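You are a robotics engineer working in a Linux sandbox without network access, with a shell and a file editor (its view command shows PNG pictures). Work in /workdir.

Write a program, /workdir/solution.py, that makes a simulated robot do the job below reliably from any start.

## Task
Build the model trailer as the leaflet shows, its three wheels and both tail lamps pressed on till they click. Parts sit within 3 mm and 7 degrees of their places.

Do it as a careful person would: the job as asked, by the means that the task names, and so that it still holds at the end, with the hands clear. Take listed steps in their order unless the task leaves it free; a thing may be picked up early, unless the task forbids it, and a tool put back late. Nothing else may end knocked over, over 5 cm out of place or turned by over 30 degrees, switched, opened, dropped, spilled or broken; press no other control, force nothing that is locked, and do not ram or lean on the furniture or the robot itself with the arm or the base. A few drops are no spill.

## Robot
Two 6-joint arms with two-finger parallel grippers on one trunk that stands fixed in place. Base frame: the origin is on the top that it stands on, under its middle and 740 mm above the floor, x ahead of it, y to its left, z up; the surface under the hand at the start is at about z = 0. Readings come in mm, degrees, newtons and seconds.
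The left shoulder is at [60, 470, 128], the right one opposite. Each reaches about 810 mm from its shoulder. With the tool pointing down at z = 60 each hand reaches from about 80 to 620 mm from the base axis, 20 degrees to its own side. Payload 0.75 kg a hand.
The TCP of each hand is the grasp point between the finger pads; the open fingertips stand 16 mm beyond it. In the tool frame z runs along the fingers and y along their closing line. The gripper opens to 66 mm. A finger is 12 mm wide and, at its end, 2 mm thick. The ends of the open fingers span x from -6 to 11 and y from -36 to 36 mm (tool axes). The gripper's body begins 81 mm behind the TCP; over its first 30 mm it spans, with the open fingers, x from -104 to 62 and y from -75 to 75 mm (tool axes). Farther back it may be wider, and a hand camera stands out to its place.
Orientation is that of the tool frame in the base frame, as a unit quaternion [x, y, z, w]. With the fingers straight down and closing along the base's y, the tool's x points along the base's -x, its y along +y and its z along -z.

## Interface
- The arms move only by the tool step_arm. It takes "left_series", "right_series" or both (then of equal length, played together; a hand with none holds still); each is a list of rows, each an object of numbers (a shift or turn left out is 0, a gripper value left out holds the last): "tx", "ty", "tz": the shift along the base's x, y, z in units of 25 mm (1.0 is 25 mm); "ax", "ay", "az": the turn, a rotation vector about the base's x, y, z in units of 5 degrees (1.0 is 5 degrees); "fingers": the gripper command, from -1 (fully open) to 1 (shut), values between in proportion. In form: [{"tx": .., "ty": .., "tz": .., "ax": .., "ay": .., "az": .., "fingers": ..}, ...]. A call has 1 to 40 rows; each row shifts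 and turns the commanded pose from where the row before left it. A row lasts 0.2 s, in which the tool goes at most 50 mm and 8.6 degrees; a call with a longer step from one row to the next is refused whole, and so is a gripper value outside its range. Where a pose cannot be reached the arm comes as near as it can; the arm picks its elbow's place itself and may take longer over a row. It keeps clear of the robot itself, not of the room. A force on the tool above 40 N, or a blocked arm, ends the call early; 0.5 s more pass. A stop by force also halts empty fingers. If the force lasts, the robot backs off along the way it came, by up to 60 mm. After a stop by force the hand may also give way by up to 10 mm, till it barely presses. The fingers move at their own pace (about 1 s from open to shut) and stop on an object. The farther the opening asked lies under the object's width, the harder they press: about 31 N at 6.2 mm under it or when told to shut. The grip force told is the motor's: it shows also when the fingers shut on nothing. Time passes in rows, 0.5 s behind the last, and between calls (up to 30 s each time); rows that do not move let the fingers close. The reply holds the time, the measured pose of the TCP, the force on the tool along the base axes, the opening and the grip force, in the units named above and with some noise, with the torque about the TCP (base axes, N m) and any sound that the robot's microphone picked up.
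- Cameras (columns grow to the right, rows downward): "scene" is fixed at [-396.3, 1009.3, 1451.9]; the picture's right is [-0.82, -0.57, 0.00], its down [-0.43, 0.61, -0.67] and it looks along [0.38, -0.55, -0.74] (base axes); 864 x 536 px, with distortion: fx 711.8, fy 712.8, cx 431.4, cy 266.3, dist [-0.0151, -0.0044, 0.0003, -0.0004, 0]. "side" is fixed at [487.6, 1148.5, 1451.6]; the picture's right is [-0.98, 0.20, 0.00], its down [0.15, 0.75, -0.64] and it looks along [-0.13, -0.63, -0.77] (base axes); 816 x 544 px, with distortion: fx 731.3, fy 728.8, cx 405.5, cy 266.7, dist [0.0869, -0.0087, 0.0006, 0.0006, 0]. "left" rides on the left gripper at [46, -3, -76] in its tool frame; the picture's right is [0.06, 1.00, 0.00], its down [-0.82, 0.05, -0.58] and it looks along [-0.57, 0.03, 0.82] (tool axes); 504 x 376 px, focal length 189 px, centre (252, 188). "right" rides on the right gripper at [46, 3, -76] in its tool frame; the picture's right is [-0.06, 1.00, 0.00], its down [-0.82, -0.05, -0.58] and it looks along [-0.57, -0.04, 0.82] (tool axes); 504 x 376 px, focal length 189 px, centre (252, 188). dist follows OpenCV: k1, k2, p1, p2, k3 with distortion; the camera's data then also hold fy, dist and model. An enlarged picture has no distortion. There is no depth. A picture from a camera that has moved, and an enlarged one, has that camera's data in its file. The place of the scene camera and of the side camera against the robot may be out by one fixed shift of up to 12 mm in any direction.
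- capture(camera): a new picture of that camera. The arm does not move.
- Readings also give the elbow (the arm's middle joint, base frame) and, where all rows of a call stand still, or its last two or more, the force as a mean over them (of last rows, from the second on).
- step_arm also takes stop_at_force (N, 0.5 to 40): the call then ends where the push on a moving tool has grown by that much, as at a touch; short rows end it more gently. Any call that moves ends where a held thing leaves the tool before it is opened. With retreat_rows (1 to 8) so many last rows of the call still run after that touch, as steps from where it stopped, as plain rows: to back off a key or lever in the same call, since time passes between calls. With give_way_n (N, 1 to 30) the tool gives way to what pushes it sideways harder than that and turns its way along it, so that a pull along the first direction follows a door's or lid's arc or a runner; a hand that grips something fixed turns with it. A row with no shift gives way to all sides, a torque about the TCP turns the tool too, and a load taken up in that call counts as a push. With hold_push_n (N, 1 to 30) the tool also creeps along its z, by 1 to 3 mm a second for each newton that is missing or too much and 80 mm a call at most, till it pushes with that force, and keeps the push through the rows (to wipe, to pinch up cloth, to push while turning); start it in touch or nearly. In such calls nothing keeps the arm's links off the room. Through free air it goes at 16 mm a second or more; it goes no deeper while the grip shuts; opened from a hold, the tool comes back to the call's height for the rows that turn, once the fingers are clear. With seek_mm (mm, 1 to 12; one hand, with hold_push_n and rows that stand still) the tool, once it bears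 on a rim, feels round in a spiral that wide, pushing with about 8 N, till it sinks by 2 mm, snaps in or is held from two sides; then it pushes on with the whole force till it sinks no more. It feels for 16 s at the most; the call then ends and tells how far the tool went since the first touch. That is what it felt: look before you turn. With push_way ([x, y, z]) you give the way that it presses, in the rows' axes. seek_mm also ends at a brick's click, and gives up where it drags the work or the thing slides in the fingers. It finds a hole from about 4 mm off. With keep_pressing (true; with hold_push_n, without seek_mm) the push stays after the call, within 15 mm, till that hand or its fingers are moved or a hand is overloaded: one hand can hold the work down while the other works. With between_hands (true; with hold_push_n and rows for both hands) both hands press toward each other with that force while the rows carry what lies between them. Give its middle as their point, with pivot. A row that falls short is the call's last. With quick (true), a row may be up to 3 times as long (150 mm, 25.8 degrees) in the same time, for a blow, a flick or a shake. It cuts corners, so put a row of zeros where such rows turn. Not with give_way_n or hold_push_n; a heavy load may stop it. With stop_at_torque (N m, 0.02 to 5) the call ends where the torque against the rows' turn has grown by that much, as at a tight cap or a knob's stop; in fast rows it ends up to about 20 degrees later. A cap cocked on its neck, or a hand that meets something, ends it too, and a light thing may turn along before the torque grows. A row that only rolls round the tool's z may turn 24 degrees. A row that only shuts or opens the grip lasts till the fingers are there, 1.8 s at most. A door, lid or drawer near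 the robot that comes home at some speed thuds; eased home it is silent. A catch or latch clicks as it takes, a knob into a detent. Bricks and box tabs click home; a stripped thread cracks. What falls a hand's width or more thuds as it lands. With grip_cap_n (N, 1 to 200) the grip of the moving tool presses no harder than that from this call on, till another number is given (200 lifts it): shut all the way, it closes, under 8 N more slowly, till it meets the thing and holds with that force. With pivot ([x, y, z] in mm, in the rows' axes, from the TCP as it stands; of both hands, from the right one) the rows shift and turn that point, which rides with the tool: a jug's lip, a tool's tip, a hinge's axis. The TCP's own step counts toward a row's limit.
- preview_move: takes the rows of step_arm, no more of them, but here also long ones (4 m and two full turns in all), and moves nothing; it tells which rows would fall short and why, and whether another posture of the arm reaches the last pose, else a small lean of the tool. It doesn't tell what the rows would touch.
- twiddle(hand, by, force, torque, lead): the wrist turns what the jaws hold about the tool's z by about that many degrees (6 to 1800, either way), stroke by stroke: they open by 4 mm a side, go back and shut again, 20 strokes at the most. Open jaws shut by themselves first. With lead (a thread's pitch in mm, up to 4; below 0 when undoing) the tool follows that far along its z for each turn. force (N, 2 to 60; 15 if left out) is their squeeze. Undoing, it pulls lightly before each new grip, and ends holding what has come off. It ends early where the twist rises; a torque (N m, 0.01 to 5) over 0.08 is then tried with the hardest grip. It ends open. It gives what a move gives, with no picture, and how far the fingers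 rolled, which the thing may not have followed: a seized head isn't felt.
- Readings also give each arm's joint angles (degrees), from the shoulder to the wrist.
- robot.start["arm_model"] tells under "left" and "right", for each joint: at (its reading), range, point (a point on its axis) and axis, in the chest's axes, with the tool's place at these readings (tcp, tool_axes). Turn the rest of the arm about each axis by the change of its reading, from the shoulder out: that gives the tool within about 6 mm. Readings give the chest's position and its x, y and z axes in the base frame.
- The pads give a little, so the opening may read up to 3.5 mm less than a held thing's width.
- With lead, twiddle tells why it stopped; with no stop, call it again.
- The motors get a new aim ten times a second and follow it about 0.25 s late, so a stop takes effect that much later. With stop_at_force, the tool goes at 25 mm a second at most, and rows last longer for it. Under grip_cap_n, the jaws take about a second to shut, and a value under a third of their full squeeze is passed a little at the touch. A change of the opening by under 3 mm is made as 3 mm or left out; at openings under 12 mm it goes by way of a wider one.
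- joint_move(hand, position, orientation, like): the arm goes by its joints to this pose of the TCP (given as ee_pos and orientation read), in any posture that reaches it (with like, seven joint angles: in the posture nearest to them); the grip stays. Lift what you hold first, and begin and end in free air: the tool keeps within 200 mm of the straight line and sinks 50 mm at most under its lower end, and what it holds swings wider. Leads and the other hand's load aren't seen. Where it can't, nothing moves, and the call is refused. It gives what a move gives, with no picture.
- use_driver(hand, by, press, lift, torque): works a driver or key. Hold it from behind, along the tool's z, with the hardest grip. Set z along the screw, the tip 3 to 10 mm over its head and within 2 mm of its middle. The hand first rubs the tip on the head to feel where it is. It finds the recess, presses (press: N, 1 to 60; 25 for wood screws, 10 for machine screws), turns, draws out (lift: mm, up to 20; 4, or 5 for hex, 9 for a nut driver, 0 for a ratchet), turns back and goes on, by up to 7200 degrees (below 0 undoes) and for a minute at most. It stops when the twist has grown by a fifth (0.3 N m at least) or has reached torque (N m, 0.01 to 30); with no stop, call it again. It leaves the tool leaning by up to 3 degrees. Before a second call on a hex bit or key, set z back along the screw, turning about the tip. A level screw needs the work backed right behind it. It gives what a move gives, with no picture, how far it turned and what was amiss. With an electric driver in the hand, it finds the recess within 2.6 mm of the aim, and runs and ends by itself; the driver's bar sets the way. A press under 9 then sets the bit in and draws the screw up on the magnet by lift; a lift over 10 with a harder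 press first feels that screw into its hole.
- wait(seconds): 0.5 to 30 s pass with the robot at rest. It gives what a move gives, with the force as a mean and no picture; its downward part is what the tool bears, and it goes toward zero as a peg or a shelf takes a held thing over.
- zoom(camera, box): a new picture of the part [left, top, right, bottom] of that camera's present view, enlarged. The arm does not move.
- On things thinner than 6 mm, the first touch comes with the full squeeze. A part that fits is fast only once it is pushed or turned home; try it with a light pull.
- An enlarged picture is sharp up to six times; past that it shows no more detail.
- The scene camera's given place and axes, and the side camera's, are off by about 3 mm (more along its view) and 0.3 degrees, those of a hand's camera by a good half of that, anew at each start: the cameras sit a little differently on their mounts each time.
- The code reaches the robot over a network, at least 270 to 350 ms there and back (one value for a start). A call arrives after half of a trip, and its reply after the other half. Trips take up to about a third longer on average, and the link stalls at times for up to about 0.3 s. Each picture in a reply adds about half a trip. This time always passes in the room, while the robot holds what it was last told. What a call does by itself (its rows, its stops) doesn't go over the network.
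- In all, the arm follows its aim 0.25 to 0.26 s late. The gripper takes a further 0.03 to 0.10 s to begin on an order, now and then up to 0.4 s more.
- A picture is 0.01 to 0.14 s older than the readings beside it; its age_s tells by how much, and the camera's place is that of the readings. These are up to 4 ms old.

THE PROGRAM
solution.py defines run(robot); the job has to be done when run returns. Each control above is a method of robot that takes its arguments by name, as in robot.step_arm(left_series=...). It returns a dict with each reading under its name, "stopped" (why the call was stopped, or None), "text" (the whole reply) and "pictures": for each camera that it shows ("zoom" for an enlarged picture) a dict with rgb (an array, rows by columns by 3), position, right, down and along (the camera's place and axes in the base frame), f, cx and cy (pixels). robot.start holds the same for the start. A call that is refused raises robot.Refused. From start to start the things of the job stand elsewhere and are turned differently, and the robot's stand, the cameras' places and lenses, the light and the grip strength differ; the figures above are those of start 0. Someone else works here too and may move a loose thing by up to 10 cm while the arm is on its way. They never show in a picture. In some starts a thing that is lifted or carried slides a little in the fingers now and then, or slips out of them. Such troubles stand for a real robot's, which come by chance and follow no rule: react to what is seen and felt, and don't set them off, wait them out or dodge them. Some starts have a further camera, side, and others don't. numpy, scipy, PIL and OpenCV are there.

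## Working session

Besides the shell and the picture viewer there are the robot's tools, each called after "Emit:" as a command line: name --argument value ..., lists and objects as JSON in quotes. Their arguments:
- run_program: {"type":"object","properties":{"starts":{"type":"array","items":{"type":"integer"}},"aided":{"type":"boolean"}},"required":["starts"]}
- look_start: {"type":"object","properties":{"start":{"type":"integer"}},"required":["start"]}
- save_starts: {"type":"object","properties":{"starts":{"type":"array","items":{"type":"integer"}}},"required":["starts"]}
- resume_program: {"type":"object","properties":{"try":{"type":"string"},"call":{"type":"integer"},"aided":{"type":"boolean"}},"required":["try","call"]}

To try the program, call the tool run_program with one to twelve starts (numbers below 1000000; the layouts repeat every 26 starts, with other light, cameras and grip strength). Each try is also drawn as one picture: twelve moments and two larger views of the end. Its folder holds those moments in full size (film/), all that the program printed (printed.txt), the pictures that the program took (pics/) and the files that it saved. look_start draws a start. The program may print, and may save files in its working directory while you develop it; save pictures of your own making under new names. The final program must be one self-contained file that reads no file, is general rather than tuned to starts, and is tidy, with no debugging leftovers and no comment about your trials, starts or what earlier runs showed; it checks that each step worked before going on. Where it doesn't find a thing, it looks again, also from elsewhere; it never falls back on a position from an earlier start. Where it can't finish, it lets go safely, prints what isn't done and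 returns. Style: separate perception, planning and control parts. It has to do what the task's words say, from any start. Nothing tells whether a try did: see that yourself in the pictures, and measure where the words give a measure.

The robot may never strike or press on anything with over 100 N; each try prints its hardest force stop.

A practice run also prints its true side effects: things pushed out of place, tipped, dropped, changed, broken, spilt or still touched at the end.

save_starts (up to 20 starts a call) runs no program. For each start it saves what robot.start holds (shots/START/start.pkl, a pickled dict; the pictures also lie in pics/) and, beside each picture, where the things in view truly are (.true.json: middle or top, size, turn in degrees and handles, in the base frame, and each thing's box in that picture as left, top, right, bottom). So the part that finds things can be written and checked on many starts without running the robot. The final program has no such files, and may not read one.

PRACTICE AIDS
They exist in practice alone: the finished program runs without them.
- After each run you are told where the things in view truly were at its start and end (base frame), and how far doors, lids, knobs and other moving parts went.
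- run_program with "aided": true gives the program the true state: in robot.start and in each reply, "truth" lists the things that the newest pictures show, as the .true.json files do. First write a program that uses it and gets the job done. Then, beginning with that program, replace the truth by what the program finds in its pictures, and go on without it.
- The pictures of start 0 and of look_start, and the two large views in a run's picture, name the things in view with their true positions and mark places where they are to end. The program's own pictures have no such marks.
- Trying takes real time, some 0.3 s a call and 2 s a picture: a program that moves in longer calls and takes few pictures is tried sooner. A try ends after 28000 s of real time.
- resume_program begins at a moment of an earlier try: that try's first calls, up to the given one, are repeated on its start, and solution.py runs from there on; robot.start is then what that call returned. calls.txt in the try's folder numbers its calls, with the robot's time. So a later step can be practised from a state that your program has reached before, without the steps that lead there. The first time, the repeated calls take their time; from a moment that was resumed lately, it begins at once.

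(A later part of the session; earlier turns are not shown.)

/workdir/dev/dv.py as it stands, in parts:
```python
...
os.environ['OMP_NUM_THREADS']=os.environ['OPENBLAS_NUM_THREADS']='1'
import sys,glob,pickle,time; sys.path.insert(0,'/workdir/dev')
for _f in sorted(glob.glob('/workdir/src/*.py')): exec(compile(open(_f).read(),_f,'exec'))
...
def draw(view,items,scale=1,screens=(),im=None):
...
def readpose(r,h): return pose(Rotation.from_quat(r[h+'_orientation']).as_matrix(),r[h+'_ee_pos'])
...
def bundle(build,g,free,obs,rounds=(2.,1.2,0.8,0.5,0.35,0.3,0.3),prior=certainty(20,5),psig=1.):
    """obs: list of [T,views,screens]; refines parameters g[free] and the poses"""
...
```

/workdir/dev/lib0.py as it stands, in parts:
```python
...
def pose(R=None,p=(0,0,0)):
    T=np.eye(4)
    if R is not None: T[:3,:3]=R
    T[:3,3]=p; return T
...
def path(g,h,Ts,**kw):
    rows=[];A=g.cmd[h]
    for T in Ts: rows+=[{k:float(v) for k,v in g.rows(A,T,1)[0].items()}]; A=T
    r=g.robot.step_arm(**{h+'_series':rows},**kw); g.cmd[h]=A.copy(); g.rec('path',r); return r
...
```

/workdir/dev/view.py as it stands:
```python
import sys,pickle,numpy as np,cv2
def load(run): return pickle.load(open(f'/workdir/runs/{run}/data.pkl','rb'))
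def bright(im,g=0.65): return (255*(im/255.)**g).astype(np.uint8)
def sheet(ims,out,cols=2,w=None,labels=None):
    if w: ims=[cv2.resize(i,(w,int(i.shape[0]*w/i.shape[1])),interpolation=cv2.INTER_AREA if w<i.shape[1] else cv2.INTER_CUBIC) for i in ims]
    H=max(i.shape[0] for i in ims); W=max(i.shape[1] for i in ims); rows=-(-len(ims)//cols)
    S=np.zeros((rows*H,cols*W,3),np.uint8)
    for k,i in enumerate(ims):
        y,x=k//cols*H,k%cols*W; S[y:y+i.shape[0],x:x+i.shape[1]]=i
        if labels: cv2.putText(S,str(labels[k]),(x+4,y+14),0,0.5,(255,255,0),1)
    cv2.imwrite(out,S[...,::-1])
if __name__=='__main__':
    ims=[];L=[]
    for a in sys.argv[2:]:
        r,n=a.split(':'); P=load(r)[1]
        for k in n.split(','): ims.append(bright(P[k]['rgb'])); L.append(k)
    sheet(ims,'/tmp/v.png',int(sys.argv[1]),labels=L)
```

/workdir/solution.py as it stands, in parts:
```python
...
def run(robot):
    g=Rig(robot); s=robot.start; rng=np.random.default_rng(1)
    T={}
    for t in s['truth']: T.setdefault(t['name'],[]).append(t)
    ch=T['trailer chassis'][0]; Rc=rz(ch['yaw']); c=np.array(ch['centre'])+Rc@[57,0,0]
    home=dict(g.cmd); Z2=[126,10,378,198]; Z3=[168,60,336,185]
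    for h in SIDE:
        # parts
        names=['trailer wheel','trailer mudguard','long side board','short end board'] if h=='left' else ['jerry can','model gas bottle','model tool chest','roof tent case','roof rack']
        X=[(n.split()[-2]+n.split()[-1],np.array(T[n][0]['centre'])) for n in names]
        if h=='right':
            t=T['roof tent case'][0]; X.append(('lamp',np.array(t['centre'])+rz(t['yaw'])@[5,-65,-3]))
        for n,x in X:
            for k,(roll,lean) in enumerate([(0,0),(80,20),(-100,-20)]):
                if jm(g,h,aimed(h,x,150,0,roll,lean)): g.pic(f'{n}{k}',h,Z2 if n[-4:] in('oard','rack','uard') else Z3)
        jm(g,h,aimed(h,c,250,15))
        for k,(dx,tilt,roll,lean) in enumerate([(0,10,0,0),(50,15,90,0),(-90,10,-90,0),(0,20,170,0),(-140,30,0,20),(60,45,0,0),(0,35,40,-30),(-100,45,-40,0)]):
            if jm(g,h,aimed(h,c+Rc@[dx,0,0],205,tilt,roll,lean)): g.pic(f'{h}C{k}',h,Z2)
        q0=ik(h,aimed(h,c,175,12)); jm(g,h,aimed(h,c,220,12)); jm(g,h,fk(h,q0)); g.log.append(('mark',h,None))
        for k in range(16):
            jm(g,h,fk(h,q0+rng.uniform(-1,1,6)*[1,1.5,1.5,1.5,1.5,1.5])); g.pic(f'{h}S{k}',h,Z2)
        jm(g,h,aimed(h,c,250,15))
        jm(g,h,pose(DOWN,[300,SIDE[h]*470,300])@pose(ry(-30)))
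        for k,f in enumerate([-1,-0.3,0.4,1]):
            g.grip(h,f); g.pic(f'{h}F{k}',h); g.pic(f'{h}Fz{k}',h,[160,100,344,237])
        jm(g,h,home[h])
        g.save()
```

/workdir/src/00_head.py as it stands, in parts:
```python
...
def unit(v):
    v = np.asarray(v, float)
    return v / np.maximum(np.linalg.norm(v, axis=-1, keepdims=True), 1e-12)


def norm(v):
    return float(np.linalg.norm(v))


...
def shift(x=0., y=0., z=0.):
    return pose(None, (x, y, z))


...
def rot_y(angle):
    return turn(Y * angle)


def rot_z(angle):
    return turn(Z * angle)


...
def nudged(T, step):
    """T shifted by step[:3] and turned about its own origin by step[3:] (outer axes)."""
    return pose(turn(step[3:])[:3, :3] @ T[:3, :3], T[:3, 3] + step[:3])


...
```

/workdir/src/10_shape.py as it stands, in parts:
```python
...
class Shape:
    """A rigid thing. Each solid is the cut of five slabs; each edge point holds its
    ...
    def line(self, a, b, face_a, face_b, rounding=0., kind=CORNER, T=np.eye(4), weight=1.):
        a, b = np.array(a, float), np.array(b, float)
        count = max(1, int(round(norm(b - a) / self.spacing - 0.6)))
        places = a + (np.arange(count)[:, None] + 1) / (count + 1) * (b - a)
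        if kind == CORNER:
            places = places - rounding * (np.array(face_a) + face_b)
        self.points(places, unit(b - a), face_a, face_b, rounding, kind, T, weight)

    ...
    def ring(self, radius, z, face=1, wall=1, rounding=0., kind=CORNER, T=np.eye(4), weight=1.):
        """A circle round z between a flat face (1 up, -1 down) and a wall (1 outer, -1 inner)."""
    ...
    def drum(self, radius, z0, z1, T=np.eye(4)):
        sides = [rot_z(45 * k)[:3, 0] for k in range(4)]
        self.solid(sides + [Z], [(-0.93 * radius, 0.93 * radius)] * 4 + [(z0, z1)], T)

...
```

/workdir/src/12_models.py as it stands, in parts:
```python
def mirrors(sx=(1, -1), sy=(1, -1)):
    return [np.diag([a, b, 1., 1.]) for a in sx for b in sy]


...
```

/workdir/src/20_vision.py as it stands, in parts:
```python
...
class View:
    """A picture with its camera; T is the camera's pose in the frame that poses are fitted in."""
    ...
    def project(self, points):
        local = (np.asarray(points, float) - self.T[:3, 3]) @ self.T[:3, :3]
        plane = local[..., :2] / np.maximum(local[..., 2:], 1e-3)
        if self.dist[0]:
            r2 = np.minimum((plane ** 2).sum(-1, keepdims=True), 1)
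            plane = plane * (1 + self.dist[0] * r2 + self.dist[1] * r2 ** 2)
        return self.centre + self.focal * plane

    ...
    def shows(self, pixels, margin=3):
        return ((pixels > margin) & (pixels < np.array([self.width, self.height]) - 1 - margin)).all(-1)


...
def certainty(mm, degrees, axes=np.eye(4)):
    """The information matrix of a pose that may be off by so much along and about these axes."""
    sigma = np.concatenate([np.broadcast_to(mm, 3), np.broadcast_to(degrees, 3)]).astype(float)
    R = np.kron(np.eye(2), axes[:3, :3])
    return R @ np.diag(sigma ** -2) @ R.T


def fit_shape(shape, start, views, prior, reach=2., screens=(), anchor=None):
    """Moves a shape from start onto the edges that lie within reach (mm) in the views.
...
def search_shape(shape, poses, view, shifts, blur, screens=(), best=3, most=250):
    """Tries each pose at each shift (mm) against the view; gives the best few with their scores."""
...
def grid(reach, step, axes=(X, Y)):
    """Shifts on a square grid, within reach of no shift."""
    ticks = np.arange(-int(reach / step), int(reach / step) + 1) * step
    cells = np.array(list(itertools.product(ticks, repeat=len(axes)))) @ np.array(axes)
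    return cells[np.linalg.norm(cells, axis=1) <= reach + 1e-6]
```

View /tmp/v.png

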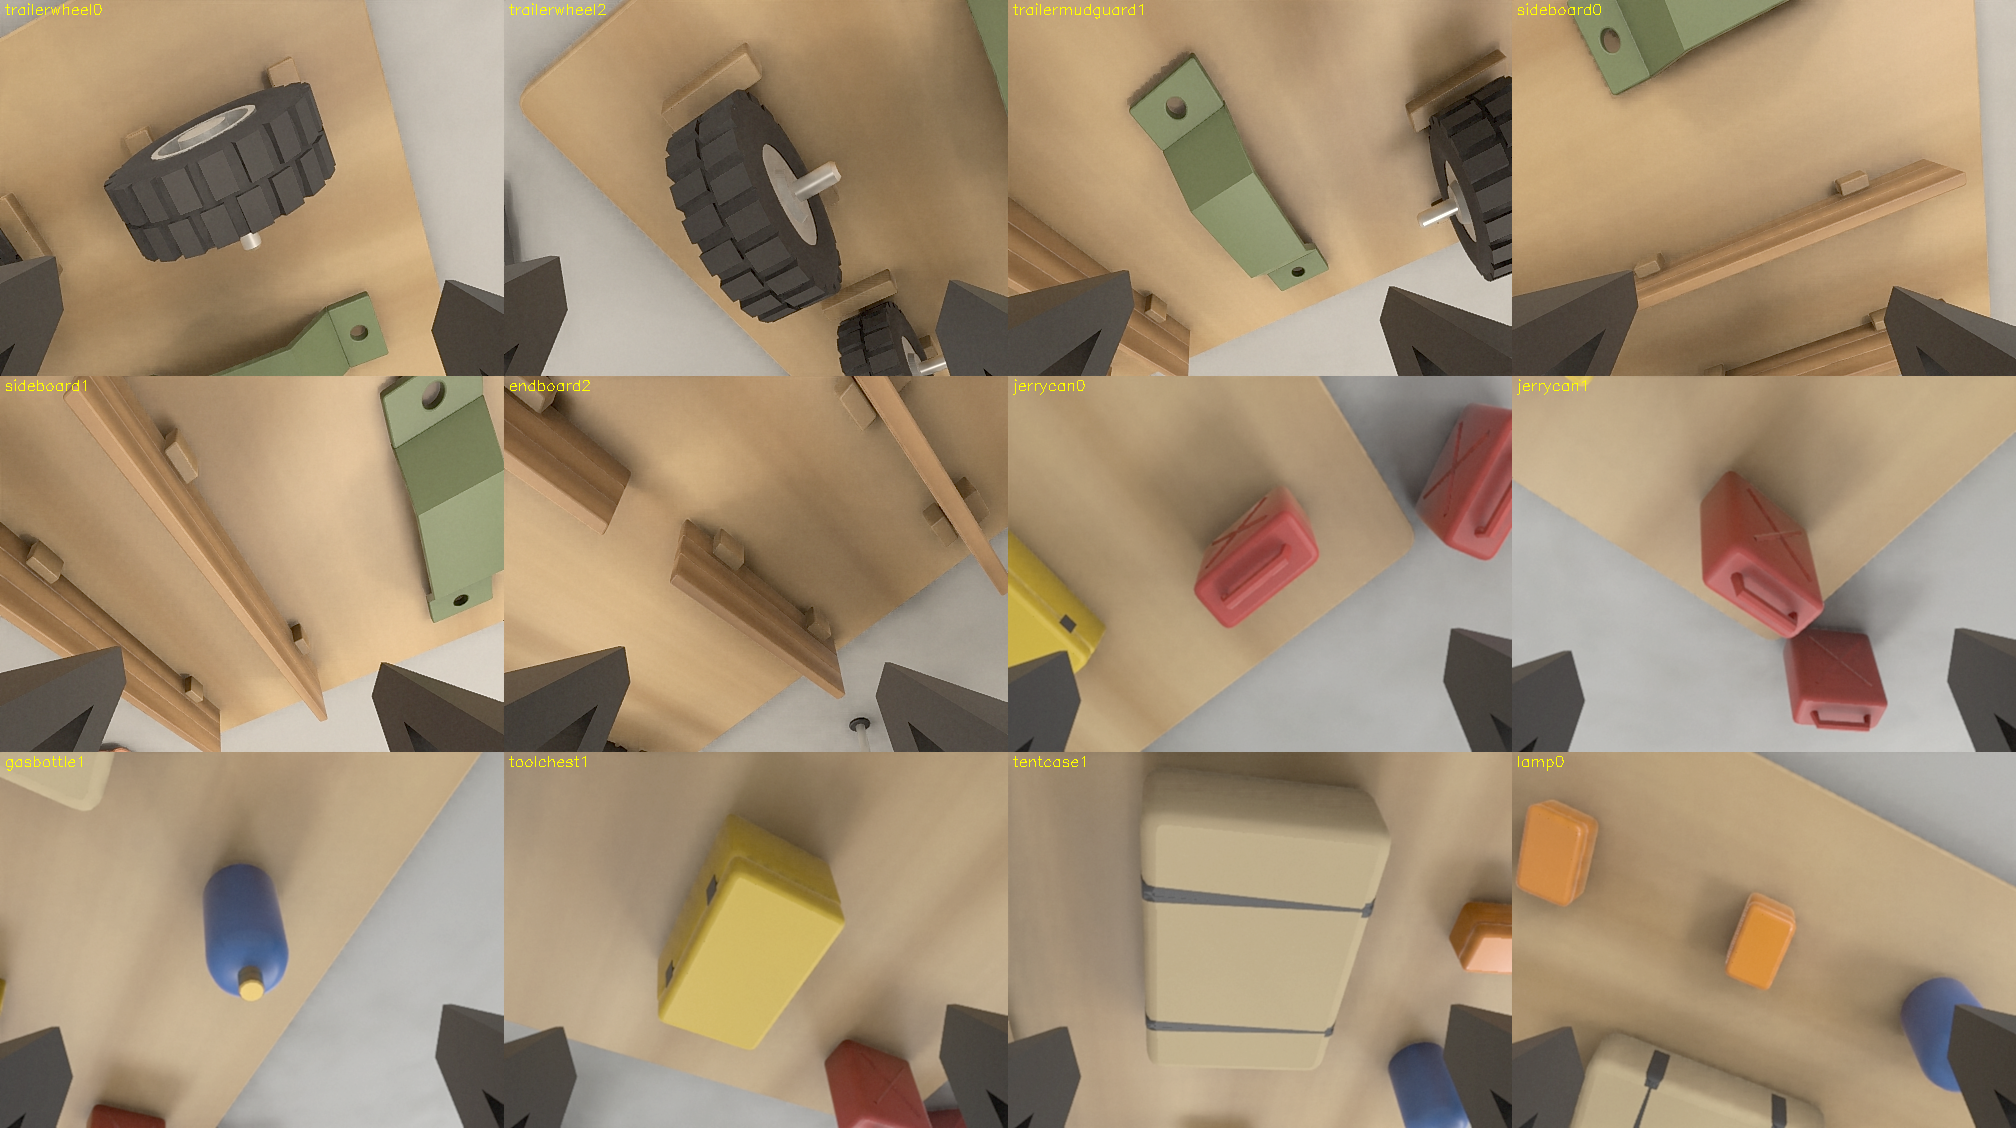

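```bash
cd /workdir && cat > /tmp/pm.py <<'E'
def wheel(g):
    s=Shape(1.5)
    s.rod(g['R'],-g['h'],g['h'],weight=0.5); s.drum(g['r']+1,-g['H'],g['H'])
    for f in(1,-1):
        s.ring(g['Rm'],f*g['hm'],f,1,0.5,weight=0.5)
    s.ring(g['rimo'],g['H']+0.1,1,kind=PAINT); s.ring(g['rimi'],-g['H']-0.1,-1,kind=PAINT)
    s.rod(g['sr'],-20,-10); s.ring(g['sr'],-g['sl'],-1,1,0.5)
    return s
def mud(g):
    s=Shape(1.5); w=g['w']
    for M in mirrors(sy=(1,)):
        s.box((g['x1'],-w,0),(46,w,g['t']),0.2,'-x',M)
        s.ring(g['hr'],g['t'],1,-1,0.1,T=M@shift(g['hx']))
        a=np.array([g['x0'],0,g['H']]); b=np.array([g['x1'],0,g['z1']]); d=unit(b-a)
        U=M@pose(np.c_[d,Y,np.cross(d,Y)],a)
        s.box((0,-w,-g['ts']),(norm(b-a),w,0),0.1,'-x +x',U)
        s.line(a-w*Y,a+w*Y,Z,np.cross(d,Y),T=M)
    s.box((-g['x0'],-w,g['H']-g['tt']),(g['x0'],w,g['H']),0.1,'-x +x')
    return s
def plain(g):
    s=Shape(1.2); s.box((-g['x'],-g['y'],0),(g['x'],g['y'],g['z']),g['r']); 
    s.bounds[:,:3,0]+=g['r']*0.3; s.bounds[:,:3,1]-=g['r']*0.3
    return s
def can(g):
    s=plain(g); s.box((-g['hx'],-g['hy'],g['h0']),(g['hx'],g['hy'],g['h1']),0.7,weight=0.5); return s
def bottle(g):
    s=Shape(1.2); s.rod(10,1,g['z']); s.ring(10,0,-1,1,g['r0']); s.ring(10,g['top'],1,1,g['r1']); s.rod(g['vr'],33,37); s.ring(g['vr'],g['vz'],1,1,0.3); s.drum(7,0,g['top']-2); return s
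def rack(g):
    s=Shape(2.5); H=g['H']
    for M in mirrors():
        s.box((75-g['c'],43-g['c'],0),(75+g['c'],43+g['c'],g['Hc']),0.7,'-x -y',M)
        s.ring(g['hr'],g['Hc'],1,-1,0.2,T=M@shift(75,43))
        s.box((g['a0'],g['b0'],H),(g['a1'],g['b1'],g['L']),0.5,'',M,0.5); s.box((g['c0'],g['d0'],H),(g['c1'],g['d1'],g['L']),0.5,'',M,0.5)
    w=g['w']
    for M in mirrors(sx=(1,)): s.box((-69,43-w,0),(69,43+w,H),0.8,'-x +x',M)
    for x in(-75,-g['x'],0,g['x'],75): s.box((x-w,-38,0),(x+w,38,H),0.8,'-y +y')
    return s
E
cat > /tmp/t.py <<'E'
import sys; sys.path.insert(0,'/workdir/dev')
from dv import *
exec(open('/tmp/pm.py').read())
PP={r:load(r)[1] for r in['008_start4','008_start7','008_start15']}
SS={r:load(r) for r in['004_start3','004_start4','004_start8','004_start19']}
M={'trailer wheel':(wheel,dict(R=26,h=9,r=24,H=10,Rm=25.5,hm=9.3,rimo=13,rimi=13,sr=2,sl=21),['R','Rm','hm','rimo','rimi','sr','sl']),
 'trailer mudguard':(mud,dict(w=12,x1=32,t=3,hr=3,hx=39,x0=18,H=18,z1=3,ts=2.5,tt=3),None),
 'jerry can':(can,dict(x=7,y=14.5,z=34,r=2,hx=1.5,hy=8,h0=36,h1=39),['x','z','r','hx','hy','h0','h1']),
 'model gas bottle':(bottle,dict(z=24,r0=2,top=33,r1=8,vr=2.8,vz=38),['r0','top','r1','vr','vz']),
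 'model tool chest':(plain,dict(x=22,y=14,z=24,r=1.5),['y','z','r']),
 'roof tent case':(plain,dict(x=35,y=25,z=20,r=4),['y','z','r']),
 'tail lamp':(plain,dict(x=5,y=8,z=14,r=1.2),None),
 'long side board':(plain,dict(x=69.5,y=2,z=32,r=0.5),['y','z','r']),
 'short end board':(plain,dict(x=37.5,y=2,z=32,r=0.5),['y','z','r']),
 'roof rack':(rack,dict(H=8,Hc=8,c=6,hr=3.2,w=5,x=34,a0=29,a1=39,b0=25.5,b1=28.5,c0=35.5,c1=38.5,d0=10,d1=20,L=13),None)}
def tpose(t):
    if 'wheel' in t['name']: return shift(*t['centre'])@shift(-5.5)@rot_y(-90)
    return shift(t['centre'][0],t['centre'][1],t['foot_top_z'][0])@rot_z(t['yaw'])
ims=[]
for name,(b,g,free) in M.items():
    S=b(g); obs=[]; key=''.join(name.split()[-2:]).replace('taillamp','lamp')
    def poses(tr):
        if 'lamp' in name: return [tpose(t)@shift(x,-65) for t in tr if 'tent' in t['name'] for x in(-5,45)]
        return [tpose(t) for t in tr if t['name']==name and (t['tilt']==0 or 'wheel' in name)]
    pics=[(p,load(r)[0][0][2]['truth']) for r,P in PP.items() for n,p in P.items() if n[:-1]==key]+[(p,L[0][2]['truth']) for L,P in SS.values() for n,p in P.items() if n[0]=='s']
    for p,tr in pics:
        v=View(p); hand=p['cam'] in('left','right'); scr=()
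        if hand: R=readpose(p['read'],p['cam']); scr=[(FINGERS[s],R@shift(0,s*33),1.5) for s in(1,-1)]
        for T0 in poses(tr):
            if not v.shows(v.project(T0[:3,3]),60): continue
            sc=v.f/norm(T0[:3,3]-v.T[:3,3])
            c=search_shape(S,[nudged(T0,[0,0,dz,0,0,a]) for a in((-6,-3,0,3,6) if hand else(0,)) for dz in((-6,0,6) if hand else(0,))],v,grid(20,1),1*sc,scr)
            pr=certainty(10,4) if hand else certainty(10,0.5)
            if not c: continue
            f=max([fit_shape(S,k[1],[v],pr,2.5,scr) for k in c],key=lambda f:f.support)
            if f.support>0.55: obs.append([f.T,[v],scr,pr,T0])
    print(name,len(obs),end=': ')
    g=bundle(b,g,free or list(g),obs); S=b(g)
    print('    support',[round(fit_shape(S,o[0],o[1],o[3],0.6,o[2]).support,2) for o in obs])
    ims.append(draw(obs[1][1][0],[(S,obs[1][0])],screens=obs[1][2])[:376,:504])
# fingers
def hand(g):
    s=Shape(1.5)
    for k,gap in enumerate([66,42.9,19.8]):
      for side in(1,-1):
        T=shift(3000*k)@np.diag([1.,side,1,1])@shift(0,gap/2+g['y0'])
        up=unit([1,0,g['ka']]); dn=unit([-1,0,g['kb']]); inn=unit([0,-1,-g['ki']]); out=unit([0,1,g['ko']]); z=g['z']
        s.line((g['xa'],g['t0'],z),(g['xa']+40*g['ka'],g['t0']+40*g['ko'],z-40),up,out,T=T)
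        s.line((g['xa'],0,z),(g['xa']+40*g['ka'],40*g['ki'],z-40),up,inn,T=T)
        s.line((g['xb'],0,z),(g['xb']-40*g['kb'],40*g['ki'],z-40),dn,inn,T=T)
        s.line((g['xa'],0,z),(g['xb'],0,z),Z,inn,T=T)
    return s
obs=[]
g=dict(y0=-0.5,ka=.245,kb=.39,ki=.09,ko=.47,xa=7.5,xb=-2.5,t0=1.5,z=16.)
for r,P in PP.items():
    for h in('left','right'):
        vs=[]
        for k in range(3):
            p=P[f'{h}Fz{k}']; v=View(p); 
            if k==0: C=inv(readpose(p['read'],h))@v.given
            v.T=shift(3000*k)@C; vs.append(v)
        f=fit_shape(hand(g),np.eye(4),vs,certainty(3,0.0001),5)
        obs.append([f.T,vs,(),certainty(1.5,0.0001),np.eye(4)])
g2={k:(v*40 if k[0]=='k' else v) for k,v in g.items()}
hb=lambda g:hand({k:(v/40 if k[0]=='k' else v) for k,v in g.items()})
g2=bundle(hb,g2,list(g2),obs,rounds=(3,3,2,1,1,.5,.3,.3,.3))
for o in obs: print(o[0][:3,3],o[1][0].T[:3,3])
ims+=[draw(obs[0][1][k],[(hb(g2),obs[0][0])]) for k in(0,2)]
sheet(ims,'/tmp/v.png',4)
E
python3 /tmp/t.py 2>&1 | sed 's/np.float64//g'
```

```text
trailer wheel 9: R=26.39, Rm=26.29, hm=9.27, rimo=13.36, rimi=14.24?, sr=1.59, sl=20.77
    support [(0.72), (0.74), (0.59), (0.79), (0.85), (0.85), (0.76), (0.82), (0.64)]
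trailer mudguard 13: w=12.00, x1=32.34?, t=3.78, hr=2.93, hx=39.07, x0=18.04, H=17.96, z1=3.33?, ts=2.56, tt=0.11
    support [(0.92), (0.92), (0.88), (0.95), (0.94), (0.92), (0.93), (0.88), (0.86), (0.93), (0.96), (0.97), (0.91)]
jerry can 22: x=7.05, z=34.41, r=3.23, hx=1.28, hy=8.71, h0=37.40, h1=39.54
    support [(0.73), (0.83), (0.75), (0.83), (0.82), (0.85), (0.87), (0.83), (0.82), (0.84), (0.83), (0.86), (0.86), (0.88), (0.96), (0.88), (0.84), (0.9), (0.9), (0.85), (0.66), (0.91)]
model gas bottle 16: r0=0.59?, top=33.07?, r1=8.62, vr=2.94, vz=37.50?
    support [(0.88), (0.88), (0.85), (0.91), (0.89), (0.86), (0.89), (0.88), (0.87), (0.89), (0.9), (0.9), (0.89), (0.91), (0.9), (0.94)]
model tool chest 23: y=14.18, z=24.40, r=2.67
    support [(0.88), (0.8), (0.83), (0.9), (0.85), (0.85), (0.85), (0.81), (0.83), (0.9), (0.89), (0.88), (0.92), (0.92), (0.91), (0.87), (0.91), (0.8), (0.84), (0.73), (0.72), (0.87), (0.86)]
roof tent case 25: y=25.05, z=20.40, r=4.27
    support [(0.69), (0.65), (0.76), (0.71), (0.76), (0.76), (0.74), (0.74), (0.66), (0.82), (0.82), (0.73), (0.74), (0.73), (0.73), (0.63), (0.62), (0.71), (0.71), (0.76), (0.76), (0.71), (0.72), (0.69), (0.69)]
tail lamp 15: x=6.02, y=8.94, z=14.55, r=2.02
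    support [(0.93), (0.76), (0.82), (0.76), (0.84), (0.94), (0.85), (0.76), (0.78), (0.86), (0.94), (0.89), (0.71), (0.91), (0.84)]
long side board 16: y=2.54, z=34.06?, r=3.15
    support [(0.91), (0.77), (0.82), (0.76), (0.88), (0.82), (0.75), (0.78), (0.74), (0.84), (0.89), (0.85), (0.82), (0.89), (0.88), (0.84)]
short end board 13: y=2.19, z=32.79?, r=1.26
    support [(0.87), (0.84), (0.89), (0.7), (0.94), (0.82), (0.89), (0.63), (0.96), (0.86), (0.81), (0.88), (0.72)]
roof rack 20: H=7.64, Hc=7.70, c=6.15, hr=2.84, w=5.12, x=34.03, a0=28.94, a1=39.12, b0=25.54, b1=28.97, c0=35.50, c1=39.22, d0=10.07, d1=19.96, L=12.70
    support [(0.89), (0.89), (0.9), (0.89), (0.87), (0.94), (0.85), (0.87), (0.93), (0.86), (0.94), (0.94), (0.96), (0.96), (0.96), (0.97), (0.97), (0.91), (0.95), (0.93)]
y0=0.06, ka=7.67, kb=14.72?, ki=4.13, ko=18.43?, xa=8.09?, xb=-1.97?, t0=1.56, z=16.18?
[ 0.16 -1.27 -3.13] [ 47.22  -3.72 -76.82]
[-0.38 -0.62 -0.67] [ 46.62   2.48 -76.03]
[-0.82  2.59 -0.01] [ 45.84  -1.03 -76.04]
[-0.81 -0.88  1.49] [ 46.53   3.24 -76.38]
[ 1.98 -1.5  -1.47] [ 47.36  -3.8  -76.56]
[-0.41 -1.47  3.78] [ 46.41   2.25 -75.97]
```

View /tmp/v.png

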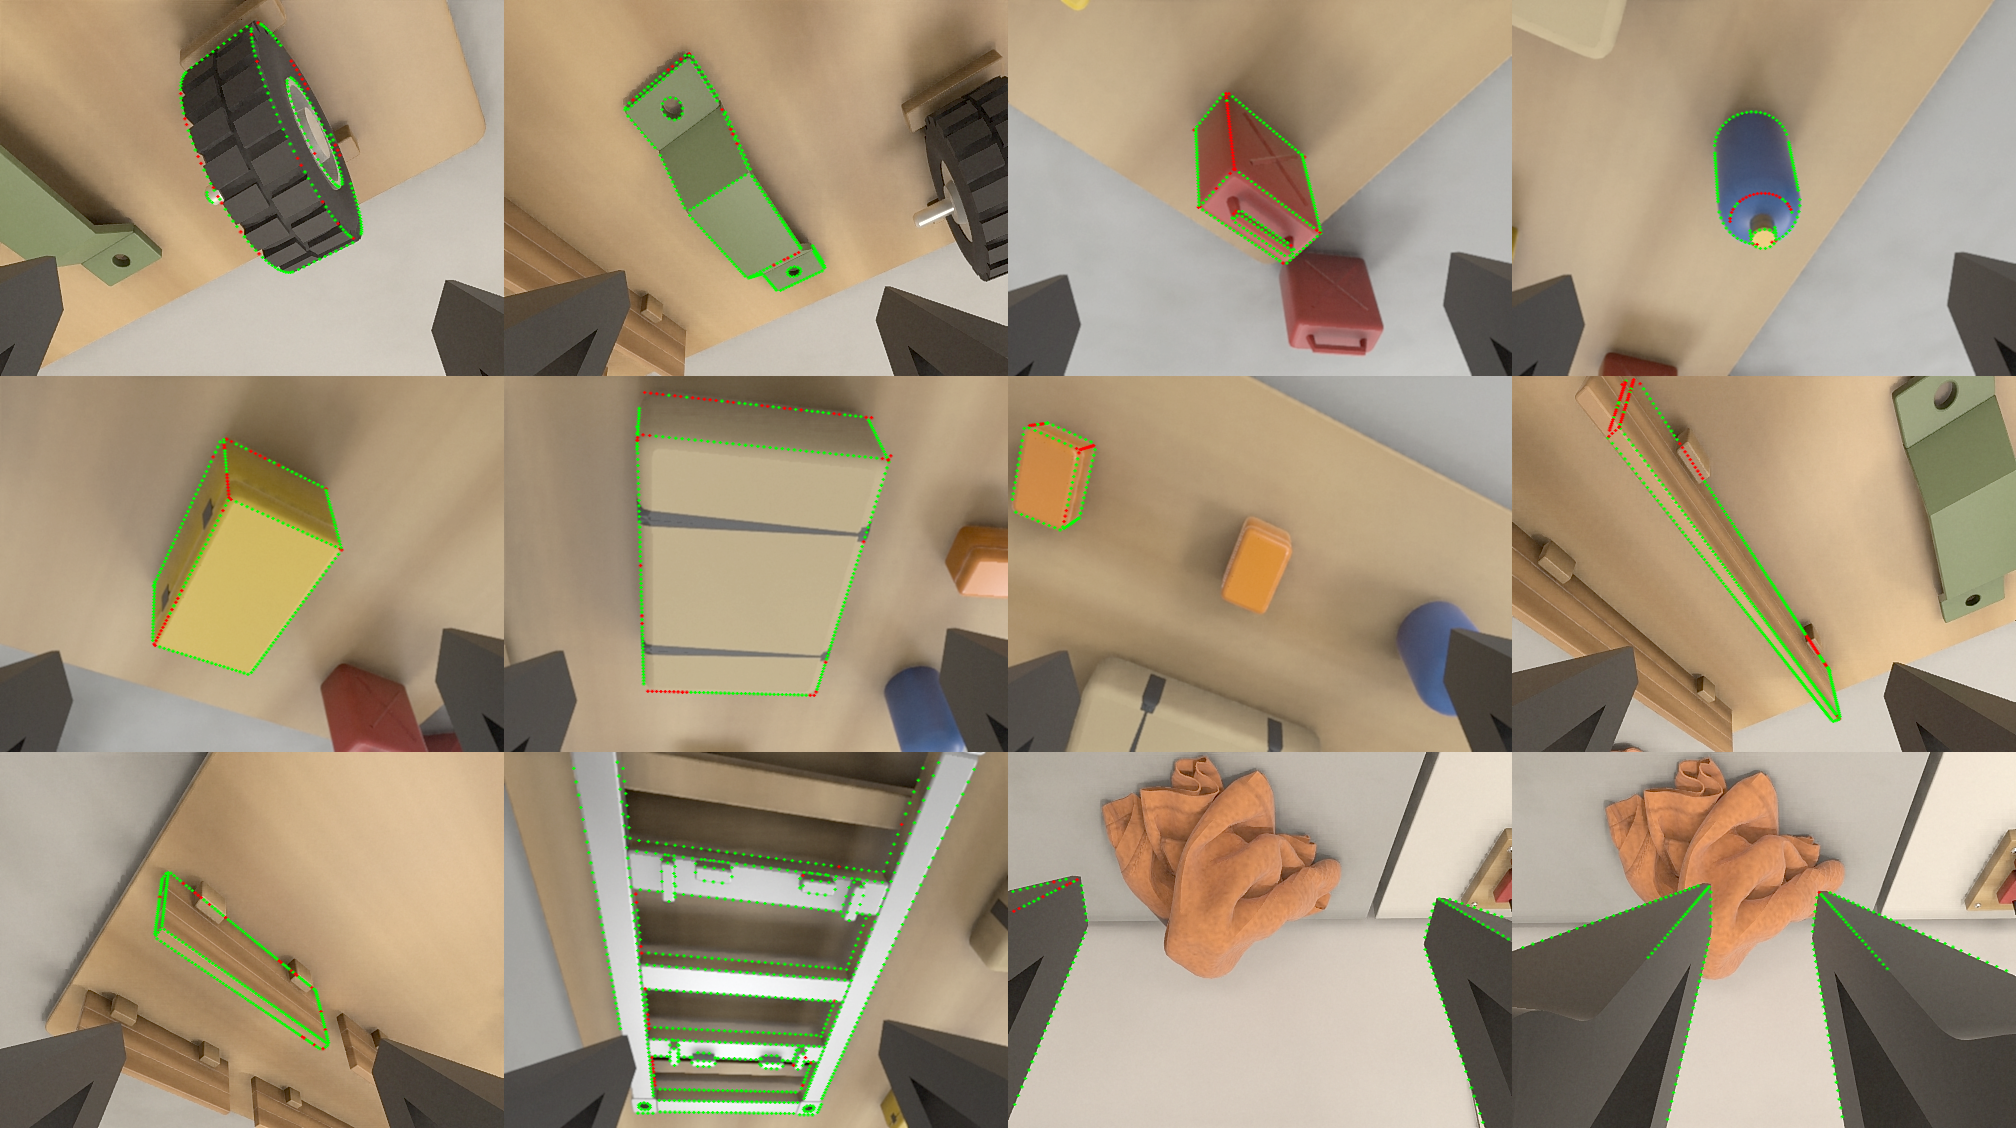

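```bash
cd /workdir && ls && wc -l src/* dev/* && cat src/00_head.py src/10_shape.py
```

```text
dev
pics
runs
shots
solution.py
src
start0
    103 src/00_head.py
    145 src/10_shape.py
     66 src/12_models.py
    208 src/20_vision.py
      0 dev/__pycache__
     50 dev/dv.py
      8 dev/jl.py
     93 dev/lib0.py
     19 dev/meas.py
     17 dev/view.py
    709 totalwc: dev/__pycache__: Is a directory
```

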